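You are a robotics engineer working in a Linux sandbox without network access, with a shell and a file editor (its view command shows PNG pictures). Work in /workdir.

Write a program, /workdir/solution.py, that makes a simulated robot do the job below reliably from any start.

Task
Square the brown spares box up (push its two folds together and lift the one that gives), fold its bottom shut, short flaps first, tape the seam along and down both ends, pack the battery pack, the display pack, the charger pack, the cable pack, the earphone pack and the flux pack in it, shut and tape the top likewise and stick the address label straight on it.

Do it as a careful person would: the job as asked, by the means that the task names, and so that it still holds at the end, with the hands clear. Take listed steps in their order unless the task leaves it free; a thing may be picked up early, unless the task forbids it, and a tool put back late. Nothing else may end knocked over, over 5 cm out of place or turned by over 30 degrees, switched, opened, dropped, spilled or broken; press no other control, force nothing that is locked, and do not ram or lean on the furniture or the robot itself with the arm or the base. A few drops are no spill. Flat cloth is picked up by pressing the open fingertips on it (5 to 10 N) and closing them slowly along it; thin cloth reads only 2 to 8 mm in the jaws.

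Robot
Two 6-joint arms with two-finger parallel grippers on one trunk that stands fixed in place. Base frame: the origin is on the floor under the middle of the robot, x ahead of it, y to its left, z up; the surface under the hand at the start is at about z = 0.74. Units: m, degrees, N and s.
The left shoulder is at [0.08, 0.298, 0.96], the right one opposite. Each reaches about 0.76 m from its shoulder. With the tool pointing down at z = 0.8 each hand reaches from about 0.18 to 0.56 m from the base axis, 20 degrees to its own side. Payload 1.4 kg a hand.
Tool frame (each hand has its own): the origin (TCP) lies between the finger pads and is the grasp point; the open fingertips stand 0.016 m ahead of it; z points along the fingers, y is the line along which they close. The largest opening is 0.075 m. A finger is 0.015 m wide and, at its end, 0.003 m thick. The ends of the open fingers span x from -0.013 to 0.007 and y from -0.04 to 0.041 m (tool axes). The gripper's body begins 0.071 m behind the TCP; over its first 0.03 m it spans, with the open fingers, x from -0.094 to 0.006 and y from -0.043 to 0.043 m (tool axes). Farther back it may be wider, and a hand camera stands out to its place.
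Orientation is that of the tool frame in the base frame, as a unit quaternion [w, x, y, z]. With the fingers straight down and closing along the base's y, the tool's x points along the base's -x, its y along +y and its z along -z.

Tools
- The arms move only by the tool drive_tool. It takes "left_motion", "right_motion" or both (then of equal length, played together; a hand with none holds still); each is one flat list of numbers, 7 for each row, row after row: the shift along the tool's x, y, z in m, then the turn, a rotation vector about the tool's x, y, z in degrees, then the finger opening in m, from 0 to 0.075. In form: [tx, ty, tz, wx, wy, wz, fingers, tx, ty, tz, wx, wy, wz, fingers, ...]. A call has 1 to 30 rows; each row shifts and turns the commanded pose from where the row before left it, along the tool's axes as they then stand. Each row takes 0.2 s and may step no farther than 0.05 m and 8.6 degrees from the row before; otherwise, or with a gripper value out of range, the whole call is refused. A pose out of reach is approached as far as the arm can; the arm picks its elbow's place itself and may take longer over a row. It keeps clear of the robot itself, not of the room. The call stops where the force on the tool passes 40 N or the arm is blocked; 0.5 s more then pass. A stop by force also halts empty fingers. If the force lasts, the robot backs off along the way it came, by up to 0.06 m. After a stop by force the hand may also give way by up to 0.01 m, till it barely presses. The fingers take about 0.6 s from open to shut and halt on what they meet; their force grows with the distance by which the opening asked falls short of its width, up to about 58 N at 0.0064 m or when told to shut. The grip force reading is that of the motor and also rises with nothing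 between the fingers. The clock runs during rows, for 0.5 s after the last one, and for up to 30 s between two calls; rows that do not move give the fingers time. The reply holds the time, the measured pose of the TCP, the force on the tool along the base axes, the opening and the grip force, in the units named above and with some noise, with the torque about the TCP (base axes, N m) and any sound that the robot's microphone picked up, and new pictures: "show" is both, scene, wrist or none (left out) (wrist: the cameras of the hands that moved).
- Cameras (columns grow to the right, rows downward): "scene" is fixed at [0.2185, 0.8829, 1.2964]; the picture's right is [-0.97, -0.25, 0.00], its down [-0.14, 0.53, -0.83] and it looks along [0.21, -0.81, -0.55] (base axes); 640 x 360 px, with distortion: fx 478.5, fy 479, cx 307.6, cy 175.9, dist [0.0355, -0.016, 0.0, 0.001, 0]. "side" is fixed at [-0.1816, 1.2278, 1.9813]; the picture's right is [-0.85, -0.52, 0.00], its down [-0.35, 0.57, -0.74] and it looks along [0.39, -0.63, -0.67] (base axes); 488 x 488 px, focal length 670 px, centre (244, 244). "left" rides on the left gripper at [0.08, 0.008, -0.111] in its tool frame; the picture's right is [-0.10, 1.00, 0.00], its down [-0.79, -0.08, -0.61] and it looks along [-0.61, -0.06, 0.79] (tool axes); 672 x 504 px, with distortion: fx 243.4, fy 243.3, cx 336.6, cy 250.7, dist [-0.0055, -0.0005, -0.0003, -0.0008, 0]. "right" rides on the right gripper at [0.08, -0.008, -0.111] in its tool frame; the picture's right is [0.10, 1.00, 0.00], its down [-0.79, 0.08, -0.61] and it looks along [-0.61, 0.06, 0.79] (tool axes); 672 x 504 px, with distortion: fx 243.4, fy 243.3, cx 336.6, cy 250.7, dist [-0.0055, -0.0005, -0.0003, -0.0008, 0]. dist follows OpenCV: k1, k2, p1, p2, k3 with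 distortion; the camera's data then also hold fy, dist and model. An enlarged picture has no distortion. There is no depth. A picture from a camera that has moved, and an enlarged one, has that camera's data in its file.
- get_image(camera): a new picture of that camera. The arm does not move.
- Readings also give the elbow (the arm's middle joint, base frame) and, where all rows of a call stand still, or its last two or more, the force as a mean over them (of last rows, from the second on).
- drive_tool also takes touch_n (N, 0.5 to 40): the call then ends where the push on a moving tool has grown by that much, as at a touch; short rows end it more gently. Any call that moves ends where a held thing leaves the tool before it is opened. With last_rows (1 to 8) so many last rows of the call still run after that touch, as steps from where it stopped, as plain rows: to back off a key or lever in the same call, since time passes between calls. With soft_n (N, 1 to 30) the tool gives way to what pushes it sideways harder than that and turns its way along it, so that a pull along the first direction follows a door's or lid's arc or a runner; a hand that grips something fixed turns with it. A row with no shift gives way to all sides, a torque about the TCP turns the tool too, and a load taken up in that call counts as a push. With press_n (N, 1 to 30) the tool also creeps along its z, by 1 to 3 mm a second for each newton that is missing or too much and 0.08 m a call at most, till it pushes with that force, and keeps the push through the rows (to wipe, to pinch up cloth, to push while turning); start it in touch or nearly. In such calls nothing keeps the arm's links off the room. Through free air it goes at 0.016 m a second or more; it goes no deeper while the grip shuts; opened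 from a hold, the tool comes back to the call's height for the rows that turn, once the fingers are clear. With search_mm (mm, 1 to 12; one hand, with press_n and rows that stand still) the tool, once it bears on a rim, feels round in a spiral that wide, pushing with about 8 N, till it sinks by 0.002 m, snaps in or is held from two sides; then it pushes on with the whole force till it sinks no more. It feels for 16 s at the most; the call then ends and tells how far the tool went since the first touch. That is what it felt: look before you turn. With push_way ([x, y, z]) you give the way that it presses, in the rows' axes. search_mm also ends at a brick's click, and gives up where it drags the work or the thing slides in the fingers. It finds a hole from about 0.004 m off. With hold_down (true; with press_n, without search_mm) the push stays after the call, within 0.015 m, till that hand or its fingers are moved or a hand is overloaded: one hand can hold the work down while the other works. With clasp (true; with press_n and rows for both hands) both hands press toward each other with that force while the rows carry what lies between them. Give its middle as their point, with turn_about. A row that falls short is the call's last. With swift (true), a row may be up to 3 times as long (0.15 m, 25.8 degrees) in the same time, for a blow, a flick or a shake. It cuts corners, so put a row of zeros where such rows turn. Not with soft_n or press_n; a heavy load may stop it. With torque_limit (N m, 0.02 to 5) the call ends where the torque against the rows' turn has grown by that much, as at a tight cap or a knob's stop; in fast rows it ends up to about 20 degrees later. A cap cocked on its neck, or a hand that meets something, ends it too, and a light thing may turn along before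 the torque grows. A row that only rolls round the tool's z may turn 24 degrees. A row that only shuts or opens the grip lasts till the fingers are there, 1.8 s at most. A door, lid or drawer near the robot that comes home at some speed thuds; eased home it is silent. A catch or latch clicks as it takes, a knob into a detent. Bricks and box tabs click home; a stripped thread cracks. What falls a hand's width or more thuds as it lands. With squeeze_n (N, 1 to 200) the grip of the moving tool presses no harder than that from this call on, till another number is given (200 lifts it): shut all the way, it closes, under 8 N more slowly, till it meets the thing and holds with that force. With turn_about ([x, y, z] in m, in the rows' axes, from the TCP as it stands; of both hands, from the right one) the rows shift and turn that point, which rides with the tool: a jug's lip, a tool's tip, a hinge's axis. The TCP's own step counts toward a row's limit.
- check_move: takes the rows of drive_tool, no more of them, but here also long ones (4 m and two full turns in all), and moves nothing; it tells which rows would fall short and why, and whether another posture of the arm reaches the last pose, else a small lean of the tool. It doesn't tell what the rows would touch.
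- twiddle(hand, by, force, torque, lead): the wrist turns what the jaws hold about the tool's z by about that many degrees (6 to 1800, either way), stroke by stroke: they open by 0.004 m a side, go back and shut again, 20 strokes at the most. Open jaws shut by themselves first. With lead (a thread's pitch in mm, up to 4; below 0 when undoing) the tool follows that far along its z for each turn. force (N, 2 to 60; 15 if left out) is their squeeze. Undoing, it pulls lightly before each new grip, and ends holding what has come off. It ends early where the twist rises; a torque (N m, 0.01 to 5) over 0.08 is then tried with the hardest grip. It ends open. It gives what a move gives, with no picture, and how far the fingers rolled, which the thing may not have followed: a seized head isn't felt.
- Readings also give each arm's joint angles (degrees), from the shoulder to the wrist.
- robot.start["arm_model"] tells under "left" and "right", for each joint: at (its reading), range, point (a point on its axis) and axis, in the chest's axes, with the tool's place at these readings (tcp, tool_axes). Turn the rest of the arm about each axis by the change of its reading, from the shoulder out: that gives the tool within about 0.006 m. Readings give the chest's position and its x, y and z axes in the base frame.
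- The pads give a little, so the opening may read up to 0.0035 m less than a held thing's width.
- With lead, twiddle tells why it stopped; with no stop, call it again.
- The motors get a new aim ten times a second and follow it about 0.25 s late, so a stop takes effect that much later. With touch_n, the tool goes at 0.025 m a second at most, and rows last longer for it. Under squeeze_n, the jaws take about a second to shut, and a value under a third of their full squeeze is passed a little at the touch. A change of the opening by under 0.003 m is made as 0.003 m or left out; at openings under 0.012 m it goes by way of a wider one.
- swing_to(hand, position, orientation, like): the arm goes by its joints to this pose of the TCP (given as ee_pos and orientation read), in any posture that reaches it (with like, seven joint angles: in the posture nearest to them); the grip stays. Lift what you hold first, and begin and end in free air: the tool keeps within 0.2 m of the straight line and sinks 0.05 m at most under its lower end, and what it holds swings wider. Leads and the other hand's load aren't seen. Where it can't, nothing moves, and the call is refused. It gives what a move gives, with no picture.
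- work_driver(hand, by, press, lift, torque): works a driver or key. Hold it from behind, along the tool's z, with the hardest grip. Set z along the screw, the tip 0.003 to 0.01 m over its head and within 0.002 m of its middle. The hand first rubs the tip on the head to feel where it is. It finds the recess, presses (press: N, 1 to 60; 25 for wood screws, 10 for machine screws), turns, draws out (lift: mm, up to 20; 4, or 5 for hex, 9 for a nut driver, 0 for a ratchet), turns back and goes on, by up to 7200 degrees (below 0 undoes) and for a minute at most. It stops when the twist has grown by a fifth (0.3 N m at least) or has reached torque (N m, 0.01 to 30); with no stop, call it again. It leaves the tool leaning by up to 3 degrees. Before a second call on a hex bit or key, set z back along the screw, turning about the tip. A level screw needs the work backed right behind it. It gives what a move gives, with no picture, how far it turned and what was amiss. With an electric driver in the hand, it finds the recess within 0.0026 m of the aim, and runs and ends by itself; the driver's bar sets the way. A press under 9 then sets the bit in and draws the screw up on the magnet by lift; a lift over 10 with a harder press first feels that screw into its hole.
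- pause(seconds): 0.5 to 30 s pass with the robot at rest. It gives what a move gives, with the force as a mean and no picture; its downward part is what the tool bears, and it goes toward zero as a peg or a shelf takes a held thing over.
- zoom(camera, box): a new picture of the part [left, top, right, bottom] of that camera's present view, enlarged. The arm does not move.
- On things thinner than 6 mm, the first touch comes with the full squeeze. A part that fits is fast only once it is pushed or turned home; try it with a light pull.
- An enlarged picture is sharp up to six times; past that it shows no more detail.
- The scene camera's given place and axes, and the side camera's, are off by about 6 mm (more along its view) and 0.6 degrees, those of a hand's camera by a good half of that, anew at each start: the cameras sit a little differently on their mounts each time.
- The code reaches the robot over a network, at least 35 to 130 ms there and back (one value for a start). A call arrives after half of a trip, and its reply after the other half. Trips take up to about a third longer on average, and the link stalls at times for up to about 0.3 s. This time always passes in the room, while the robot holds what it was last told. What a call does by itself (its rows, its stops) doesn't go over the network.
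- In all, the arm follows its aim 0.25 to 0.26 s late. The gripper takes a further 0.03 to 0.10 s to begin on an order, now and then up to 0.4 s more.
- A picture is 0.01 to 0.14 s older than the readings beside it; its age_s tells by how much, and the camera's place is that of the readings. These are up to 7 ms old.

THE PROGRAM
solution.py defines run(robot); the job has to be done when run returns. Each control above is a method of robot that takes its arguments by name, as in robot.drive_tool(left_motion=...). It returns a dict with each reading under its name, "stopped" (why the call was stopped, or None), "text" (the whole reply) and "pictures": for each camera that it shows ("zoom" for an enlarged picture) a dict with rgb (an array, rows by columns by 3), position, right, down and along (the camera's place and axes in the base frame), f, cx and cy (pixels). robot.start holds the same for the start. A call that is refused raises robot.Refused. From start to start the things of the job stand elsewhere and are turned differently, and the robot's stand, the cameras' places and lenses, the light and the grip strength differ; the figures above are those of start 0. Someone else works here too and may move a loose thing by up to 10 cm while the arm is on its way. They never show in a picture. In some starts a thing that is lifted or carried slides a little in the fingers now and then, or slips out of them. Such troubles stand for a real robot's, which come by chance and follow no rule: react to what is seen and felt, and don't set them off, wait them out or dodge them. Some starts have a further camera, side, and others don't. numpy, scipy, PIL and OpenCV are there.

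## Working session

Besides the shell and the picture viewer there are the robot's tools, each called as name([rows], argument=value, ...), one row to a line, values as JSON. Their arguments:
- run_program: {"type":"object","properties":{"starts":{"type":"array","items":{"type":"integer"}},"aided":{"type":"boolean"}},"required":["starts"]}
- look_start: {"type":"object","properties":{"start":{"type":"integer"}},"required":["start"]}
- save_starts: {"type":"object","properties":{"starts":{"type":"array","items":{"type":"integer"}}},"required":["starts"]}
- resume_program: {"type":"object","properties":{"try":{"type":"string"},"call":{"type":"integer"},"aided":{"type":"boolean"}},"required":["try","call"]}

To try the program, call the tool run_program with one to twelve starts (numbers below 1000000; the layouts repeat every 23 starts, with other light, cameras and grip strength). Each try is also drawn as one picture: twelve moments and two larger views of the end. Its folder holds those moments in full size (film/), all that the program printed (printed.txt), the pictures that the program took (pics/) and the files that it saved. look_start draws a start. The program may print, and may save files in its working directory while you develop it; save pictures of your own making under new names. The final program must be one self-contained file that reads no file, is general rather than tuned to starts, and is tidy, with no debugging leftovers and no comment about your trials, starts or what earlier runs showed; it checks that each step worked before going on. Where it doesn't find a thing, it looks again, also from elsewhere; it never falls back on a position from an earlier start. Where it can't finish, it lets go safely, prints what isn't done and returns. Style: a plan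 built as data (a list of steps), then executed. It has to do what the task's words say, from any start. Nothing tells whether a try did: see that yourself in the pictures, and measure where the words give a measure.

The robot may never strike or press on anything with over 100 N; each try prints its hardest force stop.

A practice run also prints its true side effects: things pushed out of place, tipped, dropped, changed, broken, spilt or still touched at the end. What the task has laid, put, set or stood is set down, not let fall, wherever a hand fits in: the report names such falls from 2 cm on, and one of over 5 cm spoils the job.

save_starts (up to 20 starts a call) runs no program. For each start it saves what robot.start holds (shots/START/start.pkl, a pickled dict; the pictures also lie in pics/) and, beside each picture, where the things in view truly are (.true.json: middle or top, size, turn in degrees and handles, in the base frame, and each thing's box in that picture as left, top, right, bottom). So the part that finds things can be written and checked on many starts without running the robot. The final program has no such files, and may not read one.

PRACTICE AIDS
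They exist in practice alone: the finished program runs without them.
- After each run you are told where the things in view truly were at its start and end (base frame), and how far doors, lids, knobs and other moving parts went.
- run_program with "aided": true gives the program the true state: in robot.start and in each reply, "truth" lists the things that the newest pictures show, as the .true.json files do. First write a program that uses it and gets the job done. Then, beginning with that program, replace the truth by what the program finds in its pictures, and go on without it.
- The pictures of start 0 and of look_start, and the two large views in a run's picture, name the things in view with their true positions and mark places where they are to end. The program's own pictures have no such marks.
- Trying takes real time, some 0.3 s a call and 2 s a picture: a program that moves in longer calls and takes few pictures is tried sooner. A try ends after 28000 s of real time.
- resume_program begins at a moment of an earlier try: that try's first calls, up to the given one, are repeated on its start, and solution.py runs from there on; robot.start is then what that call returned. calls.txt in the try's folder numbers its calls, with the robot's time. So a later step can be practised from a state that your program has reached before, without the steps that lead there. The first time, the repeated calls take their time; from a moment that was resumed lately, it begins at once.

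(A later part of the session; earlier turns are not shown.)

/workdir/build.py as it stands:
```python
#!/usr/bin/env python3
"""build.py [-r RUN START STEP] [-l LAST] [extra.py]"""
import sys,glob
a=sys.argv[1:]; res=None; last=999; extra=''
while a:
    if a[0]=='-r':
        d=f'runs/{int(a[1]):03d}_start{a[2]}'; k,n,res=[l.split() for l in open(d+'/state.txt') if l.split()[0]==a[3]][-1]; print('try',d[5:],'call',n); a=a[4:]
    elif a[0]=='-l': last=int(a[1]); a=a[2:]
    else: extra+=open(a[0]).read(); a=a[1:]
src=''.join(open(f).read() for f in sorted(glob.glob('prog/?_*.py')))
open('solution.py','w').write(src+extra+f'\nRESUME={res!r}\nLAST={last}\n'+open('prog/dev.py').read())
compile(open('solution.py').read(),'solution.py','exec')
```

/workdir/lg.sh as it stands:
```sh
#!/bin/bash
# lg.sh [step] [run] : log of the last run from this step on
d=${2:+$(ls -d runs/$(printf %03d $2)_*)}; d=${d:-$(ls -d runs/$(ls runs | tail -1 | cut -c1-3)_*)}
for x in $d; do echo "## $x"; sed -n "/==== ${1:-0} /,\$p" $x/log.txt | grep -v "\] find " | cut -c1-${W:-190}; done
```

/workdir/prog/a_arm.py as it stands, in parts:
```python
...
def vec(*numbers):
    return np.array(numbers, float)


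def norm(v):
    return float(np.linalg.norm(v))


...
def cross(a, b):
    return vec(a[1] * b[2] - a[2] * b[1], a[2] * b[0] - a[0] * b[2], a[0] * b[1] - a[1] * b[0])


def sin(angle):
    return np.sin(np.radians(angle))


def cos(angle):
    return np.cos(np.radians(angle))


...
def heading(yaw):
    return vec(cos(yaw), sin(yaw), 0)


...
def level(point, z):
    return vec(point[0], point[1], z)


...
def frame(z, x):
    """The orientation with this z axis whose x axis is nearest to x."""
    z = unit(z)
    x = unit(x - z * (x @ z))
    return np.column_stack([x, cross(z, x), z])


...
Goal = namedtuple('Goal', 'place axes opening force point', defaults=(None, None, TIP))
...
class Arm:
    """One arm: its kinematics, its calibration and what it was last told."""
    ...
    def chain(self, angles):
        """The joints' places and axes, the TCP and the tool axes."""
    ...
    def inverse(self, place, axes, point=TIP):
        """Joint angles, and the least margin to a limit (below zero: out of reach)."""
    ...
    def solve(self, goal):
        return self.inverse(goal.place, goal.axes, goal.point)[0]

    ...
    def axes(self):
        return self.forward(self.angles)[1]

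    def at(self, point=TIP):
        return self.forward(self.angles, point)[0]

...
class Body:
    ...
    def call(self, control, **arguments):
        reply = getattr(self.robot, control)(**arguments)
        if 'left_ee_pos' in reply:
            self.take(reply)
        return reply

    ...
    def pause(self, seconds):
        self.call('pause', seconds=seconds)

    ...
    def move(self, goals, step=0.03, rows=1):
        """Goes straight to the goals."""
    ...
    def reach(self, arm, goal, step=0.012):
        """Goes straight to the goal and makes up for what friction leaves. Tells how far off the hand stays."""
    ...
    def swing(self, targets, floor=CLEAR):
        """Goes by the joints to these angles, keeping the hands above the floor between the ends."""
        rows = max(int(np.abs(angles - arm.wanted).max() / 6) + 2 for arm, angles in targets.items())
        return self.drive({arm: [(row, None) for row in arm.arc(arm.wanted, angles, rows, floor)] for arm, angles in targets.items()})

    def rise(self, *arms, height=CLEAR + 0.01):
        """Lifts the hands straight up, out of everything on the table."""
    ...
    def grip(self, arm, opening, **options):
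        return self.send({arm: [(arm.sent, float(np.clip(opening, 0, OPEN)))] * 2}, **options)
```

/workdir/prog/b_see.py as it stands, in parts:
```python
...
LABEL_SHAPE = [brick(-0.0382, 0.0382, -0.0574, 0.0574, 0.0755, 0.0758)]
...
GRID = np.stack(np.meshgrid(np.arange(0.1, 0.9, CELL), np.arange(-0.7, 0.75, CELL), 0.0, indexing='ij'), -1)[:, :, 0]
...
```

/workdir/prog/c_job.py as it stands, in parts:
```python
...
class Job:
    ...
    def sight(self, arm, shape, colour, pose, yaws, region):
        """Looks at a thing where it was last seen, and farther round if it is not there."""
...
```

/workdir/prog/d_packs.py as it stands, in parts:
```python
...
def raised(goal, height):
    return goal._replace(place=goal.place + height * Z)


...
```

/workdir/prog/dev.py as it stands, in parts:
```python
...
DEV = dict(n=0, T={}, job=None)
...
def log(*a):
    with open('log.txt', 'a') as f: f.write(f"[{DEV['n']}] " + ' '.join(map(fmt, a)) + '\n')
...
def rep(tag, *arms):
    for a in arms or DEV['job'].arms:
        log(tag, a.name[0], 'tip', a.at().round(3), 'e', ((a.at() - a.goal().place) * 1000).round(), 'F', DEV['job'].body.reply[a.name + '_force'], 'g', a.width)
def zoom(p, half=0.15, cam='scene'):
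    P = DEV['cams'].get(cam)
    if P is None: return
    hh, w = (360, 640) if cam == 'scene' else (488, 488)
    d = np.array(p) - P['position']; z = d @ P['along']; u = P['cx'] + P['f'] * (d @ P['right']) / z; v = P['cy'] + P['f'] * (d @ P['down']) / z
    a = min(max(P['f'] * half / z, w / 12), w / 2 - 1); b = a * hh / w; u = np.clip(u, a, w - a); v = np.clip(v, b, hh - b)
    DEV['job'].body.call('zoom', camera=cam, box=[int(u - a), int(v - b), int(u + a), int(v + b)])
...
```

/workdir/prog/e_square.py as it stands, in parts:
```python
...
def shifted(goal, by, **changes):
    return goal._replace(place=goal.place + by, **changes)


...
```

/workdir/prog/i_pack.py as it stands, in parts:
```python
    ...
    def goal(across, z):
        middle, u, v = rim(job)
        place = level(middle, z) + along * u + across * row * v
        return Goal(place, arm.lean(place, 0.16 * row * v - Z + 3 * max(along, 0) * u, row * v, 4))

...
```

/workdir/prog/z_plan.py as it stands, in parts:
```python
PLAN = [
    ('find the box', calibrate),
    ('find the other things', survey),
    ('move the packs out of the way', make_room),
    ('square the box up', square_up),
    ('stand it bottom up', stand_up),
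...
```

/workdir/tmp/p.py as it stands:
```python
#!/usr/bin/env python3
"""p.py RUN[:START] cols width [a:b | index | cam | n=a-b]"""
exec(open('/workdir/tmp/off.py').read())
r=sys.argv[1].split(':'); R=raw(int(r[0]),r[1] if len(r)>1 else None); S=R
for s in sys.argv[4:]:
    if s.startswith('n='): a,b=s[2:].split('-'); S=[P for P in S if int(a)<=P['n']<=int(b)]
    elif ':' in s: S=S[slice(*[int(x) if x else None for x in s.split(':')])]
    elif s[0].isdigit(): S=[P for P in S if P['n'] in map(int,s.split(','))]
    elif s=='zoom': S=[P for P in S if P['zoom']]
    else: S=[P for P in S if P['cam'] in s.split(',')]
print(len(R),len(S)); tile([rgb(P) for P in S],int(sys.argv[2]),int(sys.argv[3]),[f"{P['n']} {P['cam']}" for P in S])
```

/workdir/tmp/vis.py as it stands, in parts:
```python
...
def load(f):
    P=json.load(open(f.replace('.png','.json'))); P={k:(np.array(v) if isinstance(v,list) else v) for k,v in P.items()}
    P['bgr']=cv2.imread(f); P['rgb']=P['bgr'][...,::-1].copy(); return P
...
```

View /workdir/tmp/m.png

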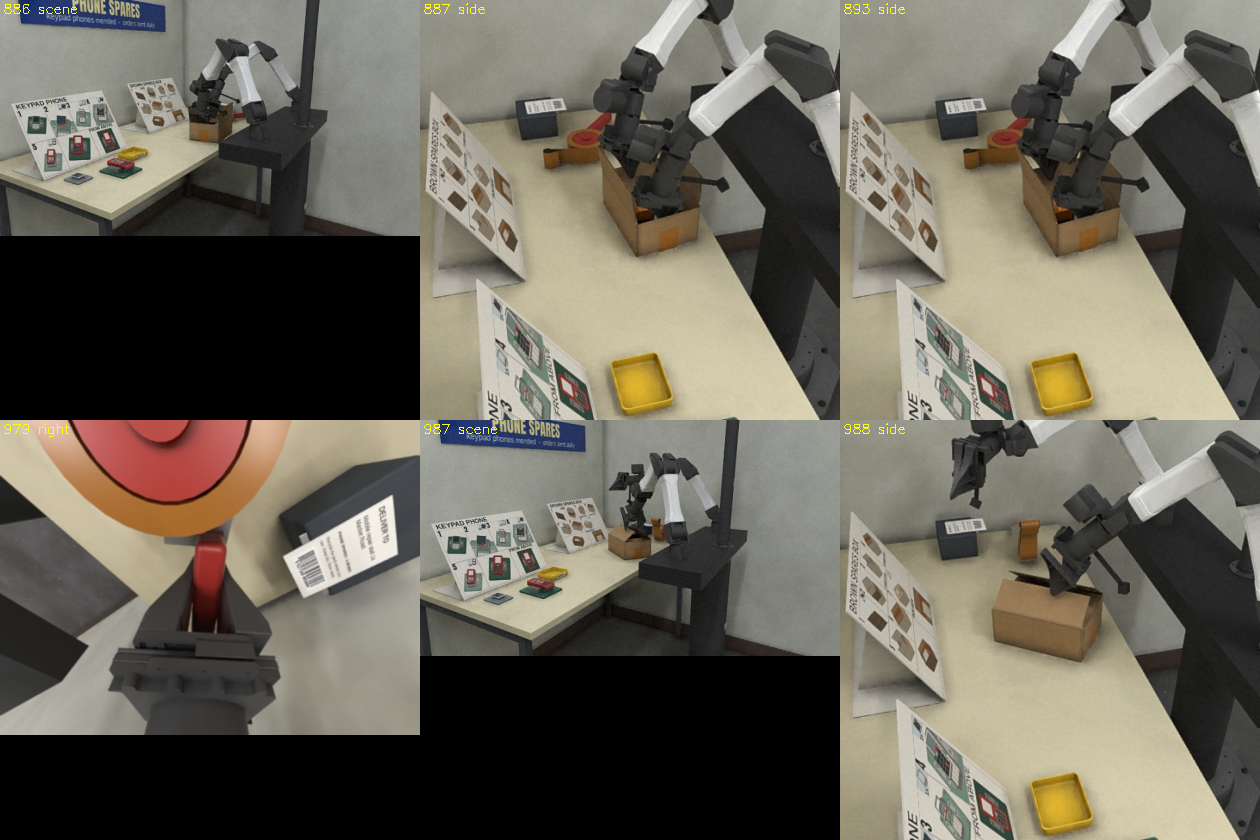

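```bash
cd /workdir
cat > tmp/q.py <<'E'
exec(open('/workdir/tmp/off.py').read())
import types
J=pickle.load(open('tmp/jobs.pkl','rb'))
HP=np.array([(0.105,0.018,-0.108),(0.105,-0.018,-0.138),(0.105,0.018,-0.138),(0.105,-0.018,-0.108)]+[(x,y,z) for x in(-0.094,0.007) for y in(-0.043,0.043) for z in(-0.06,-0.087)]+[(-0.049,y,-0.035) for y in(-0.036,0.036)])
def clear(job,goal):
    arm=job.right; q,m=arm.inverse(goal.place,goal.axes,goal.point); P,_,p,R=arm.chain(q); H=p+HP@R.T
    L=np.concatenate([np.linspace(P[2],P[3],6),np.linspace(P[3],P[4],3),np.linspace(P[4],p+R@vec(-0.044,0,-0.1),3)])
    def dbox(pts,lo,hi): return np.linalg.norm(np.maximum(np.maximum(lo-pts,pts-hi),0),axis=1).min()
    lo,hi=vec(-1,-0.435,0.7),vec(0.165,0.435,0.865)
    plat=min(dbox(L,lo,hi)-0.04,dbox(H,lo,hi)); wall=min(H[:,1].min(),L[:,1].min()-0.04)-job.wall
    return m,plat*1000,wall*1000,(min(H[:,2].min(),L[:,2].min()-0.04)-0.795)*1000
for psi,th,side in [(p,t,s) for p in(0,20,40,60,80) for t in(25,40) for s in(1,-1)]:
    R=[]
    for s,j in sorted(J.items()):
        job=types.SimpleNamespace(**j); job.right=Arm('right',-1); d=heading(job.label[2]+90); l=cross(Z,d); a=heading(job.label[2]+90-psi)
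        g=Goal(level(job.label,0.8157)-0.042*d+(0.02 if psi<50 else 0.025)*l,frame(cos(th)*a-sin(th)*Z,side*cross(Z,a)))
        R.append(np.min([clear(job,shifted(g,b)) for b in(0*Z,-0.035*a,-0.04*d+0.06*Z)],0))
    R=np.array(R); ok=(R[:,0]>3)&(R[:,1:]>5).all(1); S=np.array(sorted(J))
    print(psi,th,side,'ik',S[R[:,0]<=3],'plat',S[R[:,1]<=5],'wall',S[R[:,2]<=5],'low',R[:,3].min().round(),'ok',ok.sum())
E
python3 tmp/q.py
```

```text
0 25 1 ik [ 4 17 20] plat [20] wall [ 0  6 11 20 21] low 10.0 ok 11
0 25 -1 ik [ 1  7 10 17 20 21] plat [20] wall [ 0  2  3  6  7 11 17 20 21] low -106.0 ok 7
0 40 1 ik [ 4 14] plat [20] wall [ 0  6 11 20 21] low 26.0 ok 11
0 40 -1 ik [20 21] plat [20] wall [ 0  1  2  3  6  7  8 11 17 20 21] low 26.0 ok 7
20 25 1 ik [ 1  4  7 10 14 15 17 20] plat [20] wall [20] low -60.0 ok 10
20 25 -1 ik [14 20] plat [20] wall [21] low -134.0 ok 15
20 40 1 ik [ 4 14 15 20] plat [20] wall [] low 26.0 ok 14
20 40 -1 ik [14 20] plat [20] wall [21] low 24.0 ok 15
40 25 1 ik [ 4  9 10 14 15 17 20] plat [20] wall [] low -137.0 ok 11
40 25 -1 ik [ 4 14 20] plat [20] wall [] low 8.0 ok 15
40 40 1 ik [ 4  7  8  9 10 14 15 17 20] plat [20] wall [] low 3.0 ok 9
40 40 -1 ik [ 4 14 20] plat [20] wall [] low 18.0 ok 15
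60 25 1 ik [ 0  1  2  3  4  5  6  7  8  9 10 11 14 15 17 20 22] plat [20] wall [] low 10.0 ok 1
60 25 -1 ik [ 4 14 15] plat [20] wall [] low 9.0 ok 14
60 40 1 ik [ 0  1  2  3  4  5  6  7  8  9 10 11 14 15 17 20 22] plat [20] wall [] low 19.0 ok 1
60 40 -1 ik [ 4 14 15] plat [] wall [] low 14.0 ok 15
80 25 1 ik [ 0  1  2  3  4  5  6  7  8  9 10 11 14 15 17 20 22] plat [20] wall [] low 10.0 ok 1
80 25 -1 ik [ 2  4  9 11 14 15] plat [20] wall [] low 9.0 ok 11
80 40 1 ik [ 0  1  2  3  4  5  6  7  8  9 10 11 14 15 17 20 21 22] plat [20] wall [] low 17.0 ok 0
80 40 -1 ik [ 2  4  9 11 14 15] plat [] wall [] low 14.0 ok 12
```

```bash
cd /workdir && cat > tmp/x.py <<'E'
def lab(tag):
    b=DEV['job'].body; p=DEV['job'].right.at(); zoom(p+0.04*X,0.1); b.call('get_image',camera='right'); t=DEV['T']['address label']; log(tag,t['centre'],t['yaw'],t['tilt'],t['size'],DEV['n']-t['n']); rep(tag,DEV['job'].right)
def exp(job):
    body,arm=job.body,job.right
    job.label=job.sight(arm,LABEL_SHAPE,white,job.label,range(-180,0,10),job.table&(GRID[...,1]<job.wall+0.26)); log(job.label)
    psi,th,side=20,25,-1
    d=heading(job.label[2]+90); l=cross(Z,d); a=heading(job.label[2]+90-psi)
    g=Goal(level(job.label,0.8157)-0.042*d+0.015*l,frame(cos(th)*a-sin(th)*Z,side*cross(Z,a)),0.04); z=g.axes[:,2]
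    pre=shifted(g,-0.04*z)
    job.rise(arm); body.swing({arm:arm.solve(raised(pre,0.1))},0.93); body.reach(arm,pre,0.02); lab('pre')
    body.reach(arm,g); lab('at')
    body.grip(arm,0,squeeze_n=200); g=g._replace(opening=0); lab('shut')
    body.move({arm:shifted(g,-0.02*d+0.02*Z)},0.008); lab('pull1')
    body.move({arm:shifted(g,-0.04*d+0.07*Z)},0.01); lab('pull2')
    body.move({arm:shifted(g,-0.04*d+0.14*Z+0.05*l)},0.02); lab('up')
    body.grip(arm,0.04); body.pause(2); lab('open')
PLAN[9]=('exp',exp)
E
./build.py -r 70 22 9 -l 10 tmp/x.py
```

```text
try 070_start22 call 367
```

resume_program(try="070_start22", call=367, aided=true)

```text
start 22: the program ran to its end; ended at 572 s after 31 calls; force stops 0; side effects: so label is still touched; picture: runs/078_start22/film.png
truly, at the start (base frame, m): brown spares box middle [0.46, 0.005, 0.742], turned -90.0 degrees; battery pack middle [0.604, 0.322, 0.751], turned 67.0 degrees; brown spares box inside top [0.418, 0.005, 0.818], turned -90.0 degrees; display pack middle [0.375, 0.304, 0.752], turned 9.0 degrees; charger pack middle [0.541, 0.175, 0.758], turned -10.0 degrees; cable pack middle [0.619, 0.228, 0.754], turned -87.0 degrees; earphone pack middle [0.63, -0.141, 0.755], turned 52.0 degrees; flux pack middle [0.638, 0.062, 0.756], turned -4.0 degrees; address label middle [0.595, -0.497, 0.815], turned -90.0 degrees; brown spares box back bottom flap middle [0.374, -0.145, 0.751], turned to 0.0 degrees (shut 90.0, open 0.0); brown spares box front bottom flap middle [0.374, 0.005, 0.742], turned to 0.0 degrees (shut 90.0, open 0.0); brown spares box back wall middle [0.46, -0.145, 0.751], turned to 178.0 degrees (shut 90.0, open 0.0); brown spares box left bottom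 flap middle [0.378, 0.04, 0.748], turned to 0.0 degrees (shut 90.0, open 0.0); brown spares box left wall middle [0.46, 0.04, 0.748], turned to 2.0 degrees (shut 90.0, open 0.0); brown spares box back top flap middle [0.546, -0.145, 0.751], turned to 0.0 degrees (shut 90.0, open 0.0); brown spares box front top flap middle [0.546, 0.005, 0.742], turned to 0.0 degrees (shut 90.0, open 0.0)
truly, at the end (base frame, m): brown spares box middle [0.418, -0.091, 0.864], turned -31.0 degrees; battery pack middle [0.604, 0.322, 0.751], turned 67.0 degrees; display pack middle [0.375, 0.304, 0.752], turned 9.0 degrees; charger pack middle [0.362, 0.522, 0.758], turned -170.0 degrees; cable pack middle [0.357, 0.429, 0.754], turned -5.0 degrees; earphone pack middle [0.69, 0.291, 0.755], turned 89.0 degrees; flux pack middle [0.513, 0.288, 0.756], turned 17.0 degrees; address label middle [0.535, -0.446, 0.907], turned -98.0 degrees; brown spares box back bottom flap middle [0.487, 0.011, 0.936], turned to 51.9 degrees (shut 90.0, open 0.0); brown spares box left bottom flap middle [0.397, 0.01, 0.906], turned to 93.5 degrees (shut 90.0, open 0.0); red tape gun middle [0.484, -0.346, 0.769], turned 48.0 degrees; brown spares box back wall middle [0.503, 0.037, 0.864], turned to 92.6 degrees (shut 90.0, open 0.0); label feeder middle [0.621, -0.497, 0.777], turned -90.0 degrees; brown spares box left wall middle [0.365, 0.031, 0.864], turned to 87.4 degrees (shut 90.0, open 0.0); brown spares box front bottom flap middle [0.433, -0.065, 0.936], turned to 51.4 degrees (shut 90.0, open 0.0); brown spares box right bottom flap middle [0.524, -0.064, 0.906], turned to 92.9 degrees (shut 90.0, open 0.0)
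truly, parts that move: brown spares box back bottom flap turns from 90 (shut) to 0 (open) degrees: 0 at the start, 0 to 51.9 on the way, 51.9 at the end; brown spares box front bottom flap turns from 90 (shut) to 0 (open) degrees: 0 at the start, 0 to 51.4 on the way, 51.4 at the end; brown spares box back wall turns from 90 (shut) to 0 (open) degrees: 178 at the start, 92.6 to 178 on the way, 92.6 at the end; brown spares box left bottom flap turns from 90 (shut) to 0 (open) degrees: 0 at the start, 0 to 93.5 on the way, 93.5 at the end; brown spares box left wall turns from 90 (shut) to 0 (open) degrees: 2 at the start, 2 to 87.4 on the way, 87.4 at the end; brown spares box back top flap turns from 90 (shut) to 0 (open) degrees: 0 at the start, 0 to 0.6 on the way, 0.6 at the end; brown spares box front top flap turns from 90 (shut) to 0 (open) degrees: 0 at the start, 0 to 0 on the way, 0 at the end; brown spares box right bottom flap turns from 90 (shut) to 0 (open) degrees: 92.9 at the start, 92.9 to 92.9 on the way, 92.9 at the end
```

```bash
cd /workdir && W=130 ./lg.sh 9; python3 tmp/p.py 78 3 420 zoom
```

```text
## runs/078_start22
[367] ==== 9 exp  clock 543.5
[371] [0.5877 -0.4965 -89.96]
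[377] pre (0.595 -0.497 0.815) -90 0 (0.076 0.114 0) 0
[377] pre r tip [0.509 -0.47 0.831] e [-3 -0 -4] F (2.7 -0.7 -3.3) g 0.0397
[382] at (0.595 -0.497 0.815) -90 0 (0.076 0.114 0) 0
[382] at r tip [0.546 -0.48 0.815] e [-0 2 -0] F (-3.3 0.7 1.7) g 0.0397
[385] shut (0.598 -0.498 0.824) -90 0 (0.076 0.114 0) 0
[385] shut r tip [0.549 -0.48 0.824] e [3 3 9] F (-4.4 3.3 3.6) g 0
[388] pull1 (0.574 -0.495 0.829) -90 11 (0.076 0.114 0) 0
[388] pull1 r tip [0.525 -0.478 0.835] e [-0 4 -1] F (2.6 0.7 -2.9) g 0
[391] pull2 (0.546 -0.496 0.857) -92 37 (0.076 0.114 0) 0
[391] pull2 r tip [0.507 -0.479 0.885] e [1 2 -0] F (3.1 -0.3 -2.2) g 0
[394] up (0.545 -0.452 0.931) -93 37 (0.076 0.114 0) 0
[394] up r tip [0.507 -0.431 0.961] e [1 0 5] F (0 -1.7 -1.5) g 0
[398] open (0.535 -0.446 0.907) -98 42 (0.076 0.114 0) 0
[398] open r tip [0.504 -0.432 0.957] e [-2 -0 1] F (-0.7 -0.4 -2.4) g 0.0402
[398] done T: c=[0.4606 -0.02675 0.864] front=[0.418, -0.091, 0.864] yaw=-31.0 tilt=90 th=[87.4] FB=51 KB=52 LB=94 RB=93 cpu 0.575
16 7
```

View /workdir/tmp/m.png

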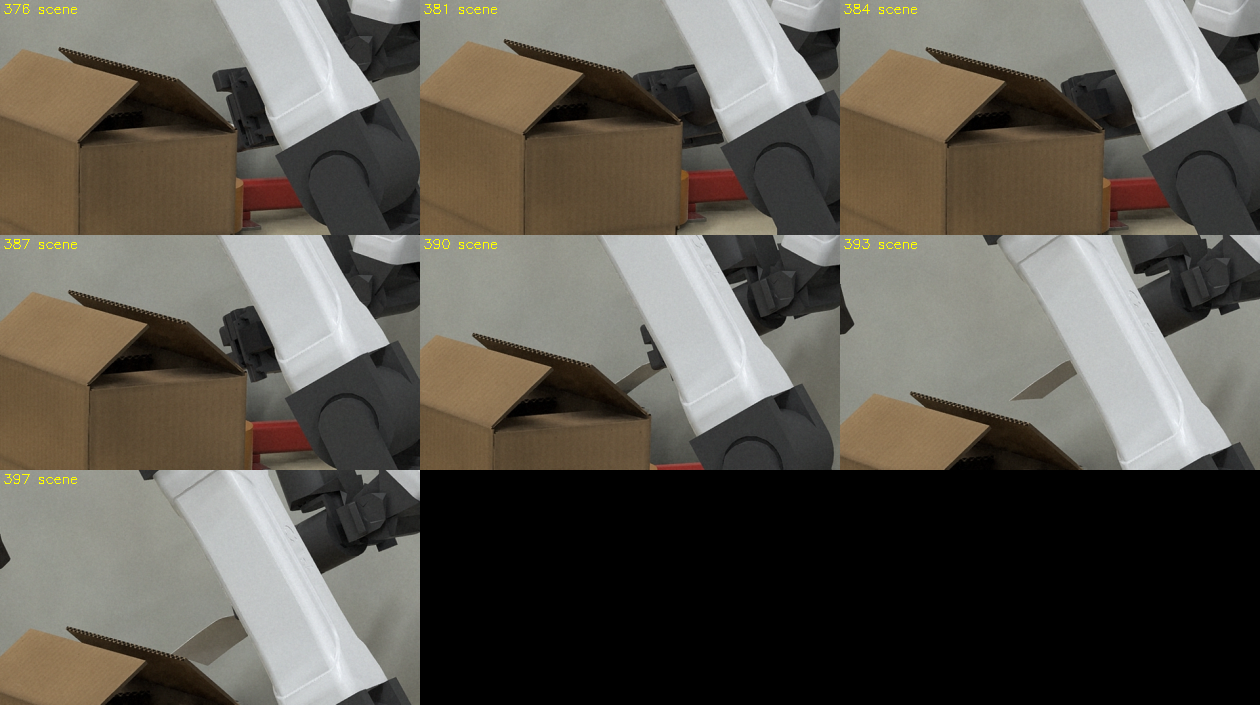

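```bash
cd /workdir; wc -l prog/*; cat build.py lg.sh; cat prog/a_arm.py
```

```text
  352 prog/a_arm.py
  374 prog/b_see.py
  133 prog/c_job.py
  162 prog/d_packs.py
  119 prog/dev.py
  255 prog/e_square.py
  134 prog/f_flaps.py
  131 prog/g_gun.py
  160 prog/h_tape.py
  117 prog/i_pack.py
   33 prog/z_plan.py
 1970 total
#!/usr/bin/env python3
"""build.py [-r RUN START STEP] [-l LAST] [extra.py]"""
import sys,glob
a=sys.argv[1:]; res=None; last=999; extra=''
while a:
    if a[0]=='-r':
        d=f'runs/{int(a[1]):03d}_start{a[2]}'; k,n,res=[l.split() for l in open(d+'/state.txt') if l.split()[0]==a[3]][-1]; print('try',d[5:],'call',n); a=a[4:]
    elif a[0]=='-l': last=int(a[1]); a=a[2:]
    else: extra+=open(a[0]).read(); a=a[1:]
src=''.join(open(f).read() for f in sorted(glob.glob('prog/?_*.py')))
open('solution.py','w').write(src+extra+f'\nRESUME={res!r}\nLAST={last}\n'+open('prog/dev.py').read())
compile(open('solution.py').read(),'solution.py','exec')
#!/bin/bash
# lg.sh [step] [run] : log of the last run from this step on
d=${2:+$(ls -d runs/$(printf %03d $2)_*)}; d=${d:-$(ls -d runs/$(ls runs | tail -1 | cut -c1-3)_*)}
for x in $d; do echo "## $x"; sed -n "/==== ${1:-0} /,\$p" $x/log.txt | grep -v "\] find " | cut -c1-${W:-190}; done
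"""Sets up the brown spares box, packs it, tapes it shut and labels it.

The job is the list PLAN at the end of this file. All places are measured with the two hand
cameras, by fitting the outlines of known shapes. Units are metres, degrees and newtons.
"""
from collections import namedtuple
from functools import partial

import cv2
import numpy as np
from scipy.spatial.transform import Rotation

# ---------------------------------------------------------------- geometry

X, Y, Z = np.eye(3)
FLAT = X + Y
TABLE = 0.74


class Trouble(Exception):
    """A step did not work."""


def vec(*numbers):
    return np.array(numbers, float)


def norm(v):
    return float(np.linalg.norm(v))


def unit(v):
    return np.asarray(v, float) / norm(v)


def cross(a, b):
    return vec(a[1] * b[2] - a[2] * b[1], a[2] * b[0] - a[0] * b[2], a[0] * b[1] - a[1] * b[0])


def sin(angle):
    return np.sin(np.radians(angle))


def cos(angle):
    return np.cos(np.radians(angle))


def atan(y, x):
    return np.degrees(np.arctan2(y, x))


def wrap(angle, period=360):
    return (angle + period / 2) % period - period / 2


def heading(yaw):
    return vec(cos(yaw), sin(yaw), 0)


def yaw_of(v):
    return atan(v[1], v[0])


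def level(point, z):
    return vec(point[0], point[1], z)


def rotation(turn):
    turn = np.radians(turn)
    return cv2.Rodrigues(turn)[0] if turn.ndim == 1 else Rotation.from_rotvec(turn).as_matrix()


def turn_of(matrix):
    return np.degrees(Rotation.from_matrix(matrix).as_rotvec())


def frame(z, x):
    """The orientation with this z axis whose x axis is nearest to x."""
    z = unit(z)
    x = unit(x - z * (x @ z))
    return np.column_stack([x, cross(z, x), z])


# ---------------------------------------------------------------- the arms

LOW = vec(-148, -88, 2, -88, 2, -118)
HIGH = vec(173, 118, 175, 88, 178, 118)
REST = vec(0, 0, 90, 0, 90, 0)
LINKS = np.array([(0.02, 0, 0), (0, 0, 0.264), (0.245, 0, 0.06), (0.074, 0, 0), (0, 0, 0), (0.1663, 0, -0.044)])
FRICTION = vec(0.24, 0.95, 0.76, 1.06, 1.0, 0.71)
STIFFNESS = np.radians(vec(80, 80, 80, 10, 10, 10))
# How far off the joints' zeros, the camera's turn and shift, and the shoulder's turn and shift may be.
DOUBT = vec(0.6, 0.6, 0.7, 2.5, 2.5, 3, 0.4, 0.4, 0.3, 0.004, 0.0025, 0.005, 0.5, 0.7, 0.1, 0.008, 0.005, 0.004)
TIP = vec(0, 0, 0.016)
OPEN = 0.075
HULL = np.array([TIP, (0.105, 0, -0.11), (-0.094, 0.045, -0.06), (-0.094, -0.045, -0.06), (0, 0.06, -0.06), (0, -0.06, -0.06)])
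CLEAR, LOW_CLEAR = 0.955, 0.855

Goal = namedtuple('Goal', 'place axes opening force point', defaults=(None, None, TIP))
Goal.__doc__ = 'Where a point of the tool is to be, with the tool axes, the opening and the force that it exerts.'


class Arm:
    """One arm: its kinematics, its calibration and what it was last told."""

    def __init__(self, name, side):
        self.name, self.side = name, side
        self.shoulder = vec(0.06, 0.3 * side, 0.96)
        self.errors, self.doubt, self.stand = np.zeros(len(DOUBT)), np.diag(DOUBT), np.eye(3)
        self.reading = self.sent = self.wanted = None
        self.opening = self.width = OPEN
        self.load, self.bulk, self.adrift, self.cast = None, HULL, True, np.zeros(3)

    def ideal(self):
        return Arm(self.name, self.side)

    def correct(self, change, doubt):
        self.errors, self.doubt = self.errors + change, doubt
        self.stand, self.shoulder = rotation(self.errors[12:15]), self.shoulder + change[15:]

    def chain(self, angles):
        """The joints' places and axes, the TCP and the tool axes."""
        s = -self.side
        place, axes, points, lines = self.shoulder, self.stand, [], []
        for axis, angle, link in zip((s * Z, Y, Y, Y, -s * Z, s * X), (angles - REST).T, LINKS):
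            points.append(place)
            lines.append(axes @ axis)
            axes = axes @ rotation(np.multiply.outer(angle, axis))
            place = place + axes @ link
        return points, lines, place, axes @ np.column_stack([-Z, Y, X])

    def forward(self, angles, point=TIP):
        place, axes = self.chain(angles)[2:]
        return place + axes @ point, axes

    def inverse(self, place, axes, point=TIP):
        """Joint angles, and the least margin to a limit (below zero: out of reach)."""
        s = -self.side
        axes = self.stand.T @ axes
        wrist = (place - self.shoulder) @ self.stand - axes @ (point + vec(0.044, 0, 0.1663))
        out = unit(wrist * FLAT)
        across, z = cross(Z, out), axes[:, 2]
        pitch, yaw = atan(-z[2], z @ out), np.degrees(np.arcsin(np.clip(z @ across, -1, 1)))
        r, h = wrist @ out - 0.02 - 0.074 * cos(pitch), wrist[2] + 0.074 * sin(pitch)
        upper, fore = 0.264, np.hypot(0.245, 0.06)
        spare = upper + fore - 0.005 - np.hypot(r, h)
        span = np.clip(np.hypot(r, h), 0.03, upper + fore - 0.004)
        lift = 90 - atan(h, r) - np.degrees(np.arccos((upper ** 2 + span ** 2 - fore ** 2) / (2 * upper * span)))
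        elbow = 180 + atan(0.06, 0.245) - np.degrees(np.arccos((upper ** 2 + fore ** 2 - span ** 2) / (2 * upper * fore)))
        up = cross(out * cos(pitch) - Z * sin(pitch), across)
        roll = atan(-axes[:, 0] @ cross(z, up), -axes[:, 0] @ up)
        angles = vec(s * yaw_of(out), lift, elbow, wrap(pitch - lift - elbow + 90), 90 - s * yaw, s * roll)
        read = angles - self.errors[:6]
        return angles, min((read - LOW).min(), (HIGH - read).min(), spare * 1000)

    def solve(self, goal):
        return self.inverse(goal.place, goal.axes, goal.point)[0]

    def margin(self, goal):
        return self.inverse(goal.place, goal.axes, goal.point)[1]

    def lean(self, place, z, x, margin=8):
        """Tool axes near z and x, leant forward as far as the arm needs it to reach the place."""
        out = unit((place - self.shoulder) * FLAT)
        choices = [frame(unit(z) + k * out, x) for k in np.arange(0, 1.0, 0.04)]
        return max(choices, key=lambda axes: min(self.inverse(place, axes)[1], margin))

    def jacobian(self, angles, point):
        points, lines, place, axes = self.chain(angles)
        return np.cross(lines, place + axes @ point - points)

    def force_for(self, shift, point=TIP):
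        """The force that would move this point of the tool by that much against the soft joints."""
        lever = self.jacobian(self.wanted, point)
        return np.linalg.solve(np.radians(lever.T / STIFFNESS @ lever), shift)

    @property
    def angles(self):
        return self.reading + self.errors[:6]

    @property
    def axes(self):
        return self.forward(self.angles)[1]

    def at(self, point=TIP):
        return self.forward(self.angles, point)[0]

    def goal(self, point=TIP):
        return Goal(*self.forward(self.wanted, point), self.opening, None, point)

    def hull(self, angles):
        place, axes = self.chain(angles)[2:]
        return place[..., None, :] + self.bulk @ np.swapaxes(axes, -1, -2)

    def arc(self, start, end, rows, floor):
        """Joint angles from start to end, with the shoulder raised where the hand would sink below the floor."""
        path, (first, last) = np.linspace(start, end, rows + 1), self.hull(np.array([start, end]))[..., 2].min(1)
        for k, row in enumerate(path):
            while self.hull(row)[:, 2].min() < min(floor, first + 0.02 * k, last + 0.02 * (rows - k)) - 0.002 and row[1] > -60:
                row[1] -= 0.5
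        return [*path[1:], end]


class Body:
    """Both arms, driven in joint angles with allowance for friction, load and the wanted force."""

    def __init__(self, robot):
        self.robot = robot
        self.left, self.right = self.arms = Arm('left', 1), Arm('right', -1)
        self.reply = None
        self.take(robot.start)
        self.settle()

    def take(self, reply):
        self.reply = reply
        for arm in self.arms:
            w, *xyz = reply[arm.name + '_orientation']
            posed = arm.ideal().inverse(vec(*reply[arm.name + '_ee_pos']), Rotation.from_quat(xyz + [w]).as_matrix(), 0 * TIP)[0]
            joints = np.delete(vec(*reply[arm.name + '_joint angles']), 2)
            arm.reading = joints + np.clip(posed - joints, -0.3, 0.3) / 2
            arm.width = reply[arm.name + '_grip_width']

    def settle(self):
        """After a stop the robot's command is the measured pose."""
        for arm in self.arms:
            arm.sent, arm.wanted, arm.adrift = arm.reading, arm.angles, True

    def call(self, control, **arguments):
        reply = getattr(self.robot, control)(**arguments)
        if 'left_ee_pos' in reply:
            self.take(reply)
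        return reply

    def heard(self, sound):
        return any(line.startswith('heard') and sound in line for line in self.reply['text'].split('\n'))

    def pause(self, seconds):
        self.call('pause', seconds=seconds)

    def anchor(self, arm):
        """Sends the command once as a pose, so that the rows that follow count from a known one."""
        place, axes = arm.ideal().chain(arm.sent)[2:]
        *xyz, w = Rotation.from_matrix(axes).as_quat().tolist()
        try:
            self.call('swing_to', hand=arm.name, position=place.tolist(), orientation=[w] + xyz,
                      like=np.insert(arm.sent, 2, 0).tolist())
            arm.adrift = False
        except self.robot.Refused:
            pass

    def send(self, plans, **options):
        """Plays lists of (motor angles, opening), one for each arm. False if the robot stopped."""
        rows, stops = {arm: [] for arm in plans}, {arm: [arm.sent] for arm in plans}
        for stage in zip(*plans.values()):
            parts = 1
            for arm, (angles, _) in zip(plans, stage):
                (p, a), (q, b) = arm.chain(stops[arm][-1])[2:], arm.chain(angles)[2:]
                parts = max(parts, int(norm(q - p) / 0.043) + 1, int(norm(turn_of(a.T @ b)) / 7.6) + 1)
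            for arm, (angles, opening) in zip(plans, stage):
                for step in np.linspace(stops[arm][-1], angles, parts + 1)[1:]:
                    (p, a), (q, b) = arm.chain(stops[arm][-1])[2:], arm.chain(step)[2:]
                    rows[arm].append([*(a.T @ (q - p)), *turn_of(a.T @ b), opening])
                    stops[arm].append(step)
        count = len(next(iter(rows.values())))
        for first in range(0, count, 30):
            last = min(first + 30, count)
            for arm in plans:
                options[arm.name + '_motion'] = np.ravel(rows[arm][first:last]).tolist()
                arm.sent, arm.opening = stops[arm][last], rows[arm][last - 1][6]
            if self.call('drive_tool', **options)['stopped']:
                self.settle()
                return False
        return True

    def drive(self, paths):
        """Plays lists of (true joint angles, goal or None), one for each arm."""
        plans = {}
        for arm, path in paths.items():
            at, lead, opening, plans[arm] = arm.angles, np.zeros(6), arm.opening, []
            for angles, goal in path:
                moving = np.abs(angles - at) > 0.08
                lead, at = np.where(moving, FRICTION * np.sign(angles - at), lead), np.where(moving, angles, at)
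                motors = angles + lead - arm.errors[:6]
                if arm.load:
                    motors += arm.jacobian(angles, arm.load[1]) @ (arm.load[0] * Z) / STIFFNESS
                if goal and goal.force is not None:
                    motors += arm.jacobian(angles, goal.point) @ goal.force / STIFFNESS
                if goal and goal.opening is not None:
                    opening = float(np.clip(goal.opening, 0, OPEN))
                plans[arm].append((np.clip(motors, LOW + 0.3, HIGH - 0.3), opening))
            arm.wanted = path[-1][0]
        return self.send(plans)

    def play(self, paths):
        """Plays lists of goals, one row for each goal."""
        return self.drive({arm: [(arm.solve(goal), goal) for goal in path] for arm, path in paths.items()})

    def move(self, goals, step=0.03, rows=1):
        """Goes straight to the goals."""
        starts = {arm: arm.goal(goal.point) for arm, goal in goals.items()}
        turns = {arm: turn_of(starts[arm].axes.T @ goal.axes) for arm, goal in goals.items()}
        for arm, goal in goals.items():
            rows = max(rows, int(norm(goal.place - starts[arm].place) / step) + 1, int(norm(turns[arm]) / 7) + 1)
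        return self.play({arm: [goal._replace(place=starts[arm].place * (1 - k) + goal.place * k,
                                              axes=starts[arm].axes @ rotation(turns[arm] * k))
                                for k in np.linspace(0, 1, rows + 1)[1:]] for arm, goal in goals.items()})

    def reach(self, arm, goal, step=0.012):
        """Goes straight to the goal and makes up for what friction leaves. Tells how far off the hand stays."""
        aim = goal.place
        for _ in range(3):
            going = self.move({arm: goal._replace(place=aim)}, step, 2)
            miss = arm.at(goal.point) - goal.place
            if not going or not 0.0025 < norm(miss) < 0.014:
                break
            aim = aim - 0.5 * miss
        return norm(miss)

    def swing(self, targets, floor=CLEAR):
        """Goes by the joints to these angles, keeping the hands above the floor between the ends."""
        rows = max(int(np.abs(angles - arm.wanted).max() / 6) + 2 for arm, angles in targets.items())
        return self.drive({arm: [(row, None) for row in arm.arc(arm.wanted, angles, rows, floor)] for arm, angles in targets.items()})

    def rise(self, *arms, height=CLEAR + 0.01):
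        """Lifts the hands straight up, out of everything on the table."""
        paths = {}
        for arm in arms:
            place, axes = arm.forward(arm.wanted)
            if arm.hull(arm.wanted)[:, 2].min() < height - 0.012:
                places = np.linspace(place, level(place, max(height, place[2] + 0.01)), 8)[1:]
                paths[arm] = [Goal(p, arm.lean(p, axes[:, 2], axes[:, 0], 2)) for p in places]
        done = not paths or self.play(paths)
        for arm in arms:
            if done and arm.adrift:
                self.anchor(arm)
        return done

    def hover(self, goals, height=CLEAR + 0.01):
        """Brings the hands over their goals, clear of everything on the table."""
        self.rise(*goals, height=height)
        targets = {}
        for arm, goal in goals.items():
            over = level(goal.place + goal.axes @ (TIP - goal.point), max(height, goal.place[2]))
            targets[arm] = arm.inverse(over, arm.lean(over, goal.axes[:, 2], goal.axes[:, 0]))[0]
            if goal.opening is not None:
                arm.opening = goal.opening
        return self.swing(targets, height - 0.01)

    def grip(self, arm, opening, **options):
        return self.send({arm: [(arm.sent, float(np.clip(opening, 0, OPEN)))] * 2}, **options)
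```

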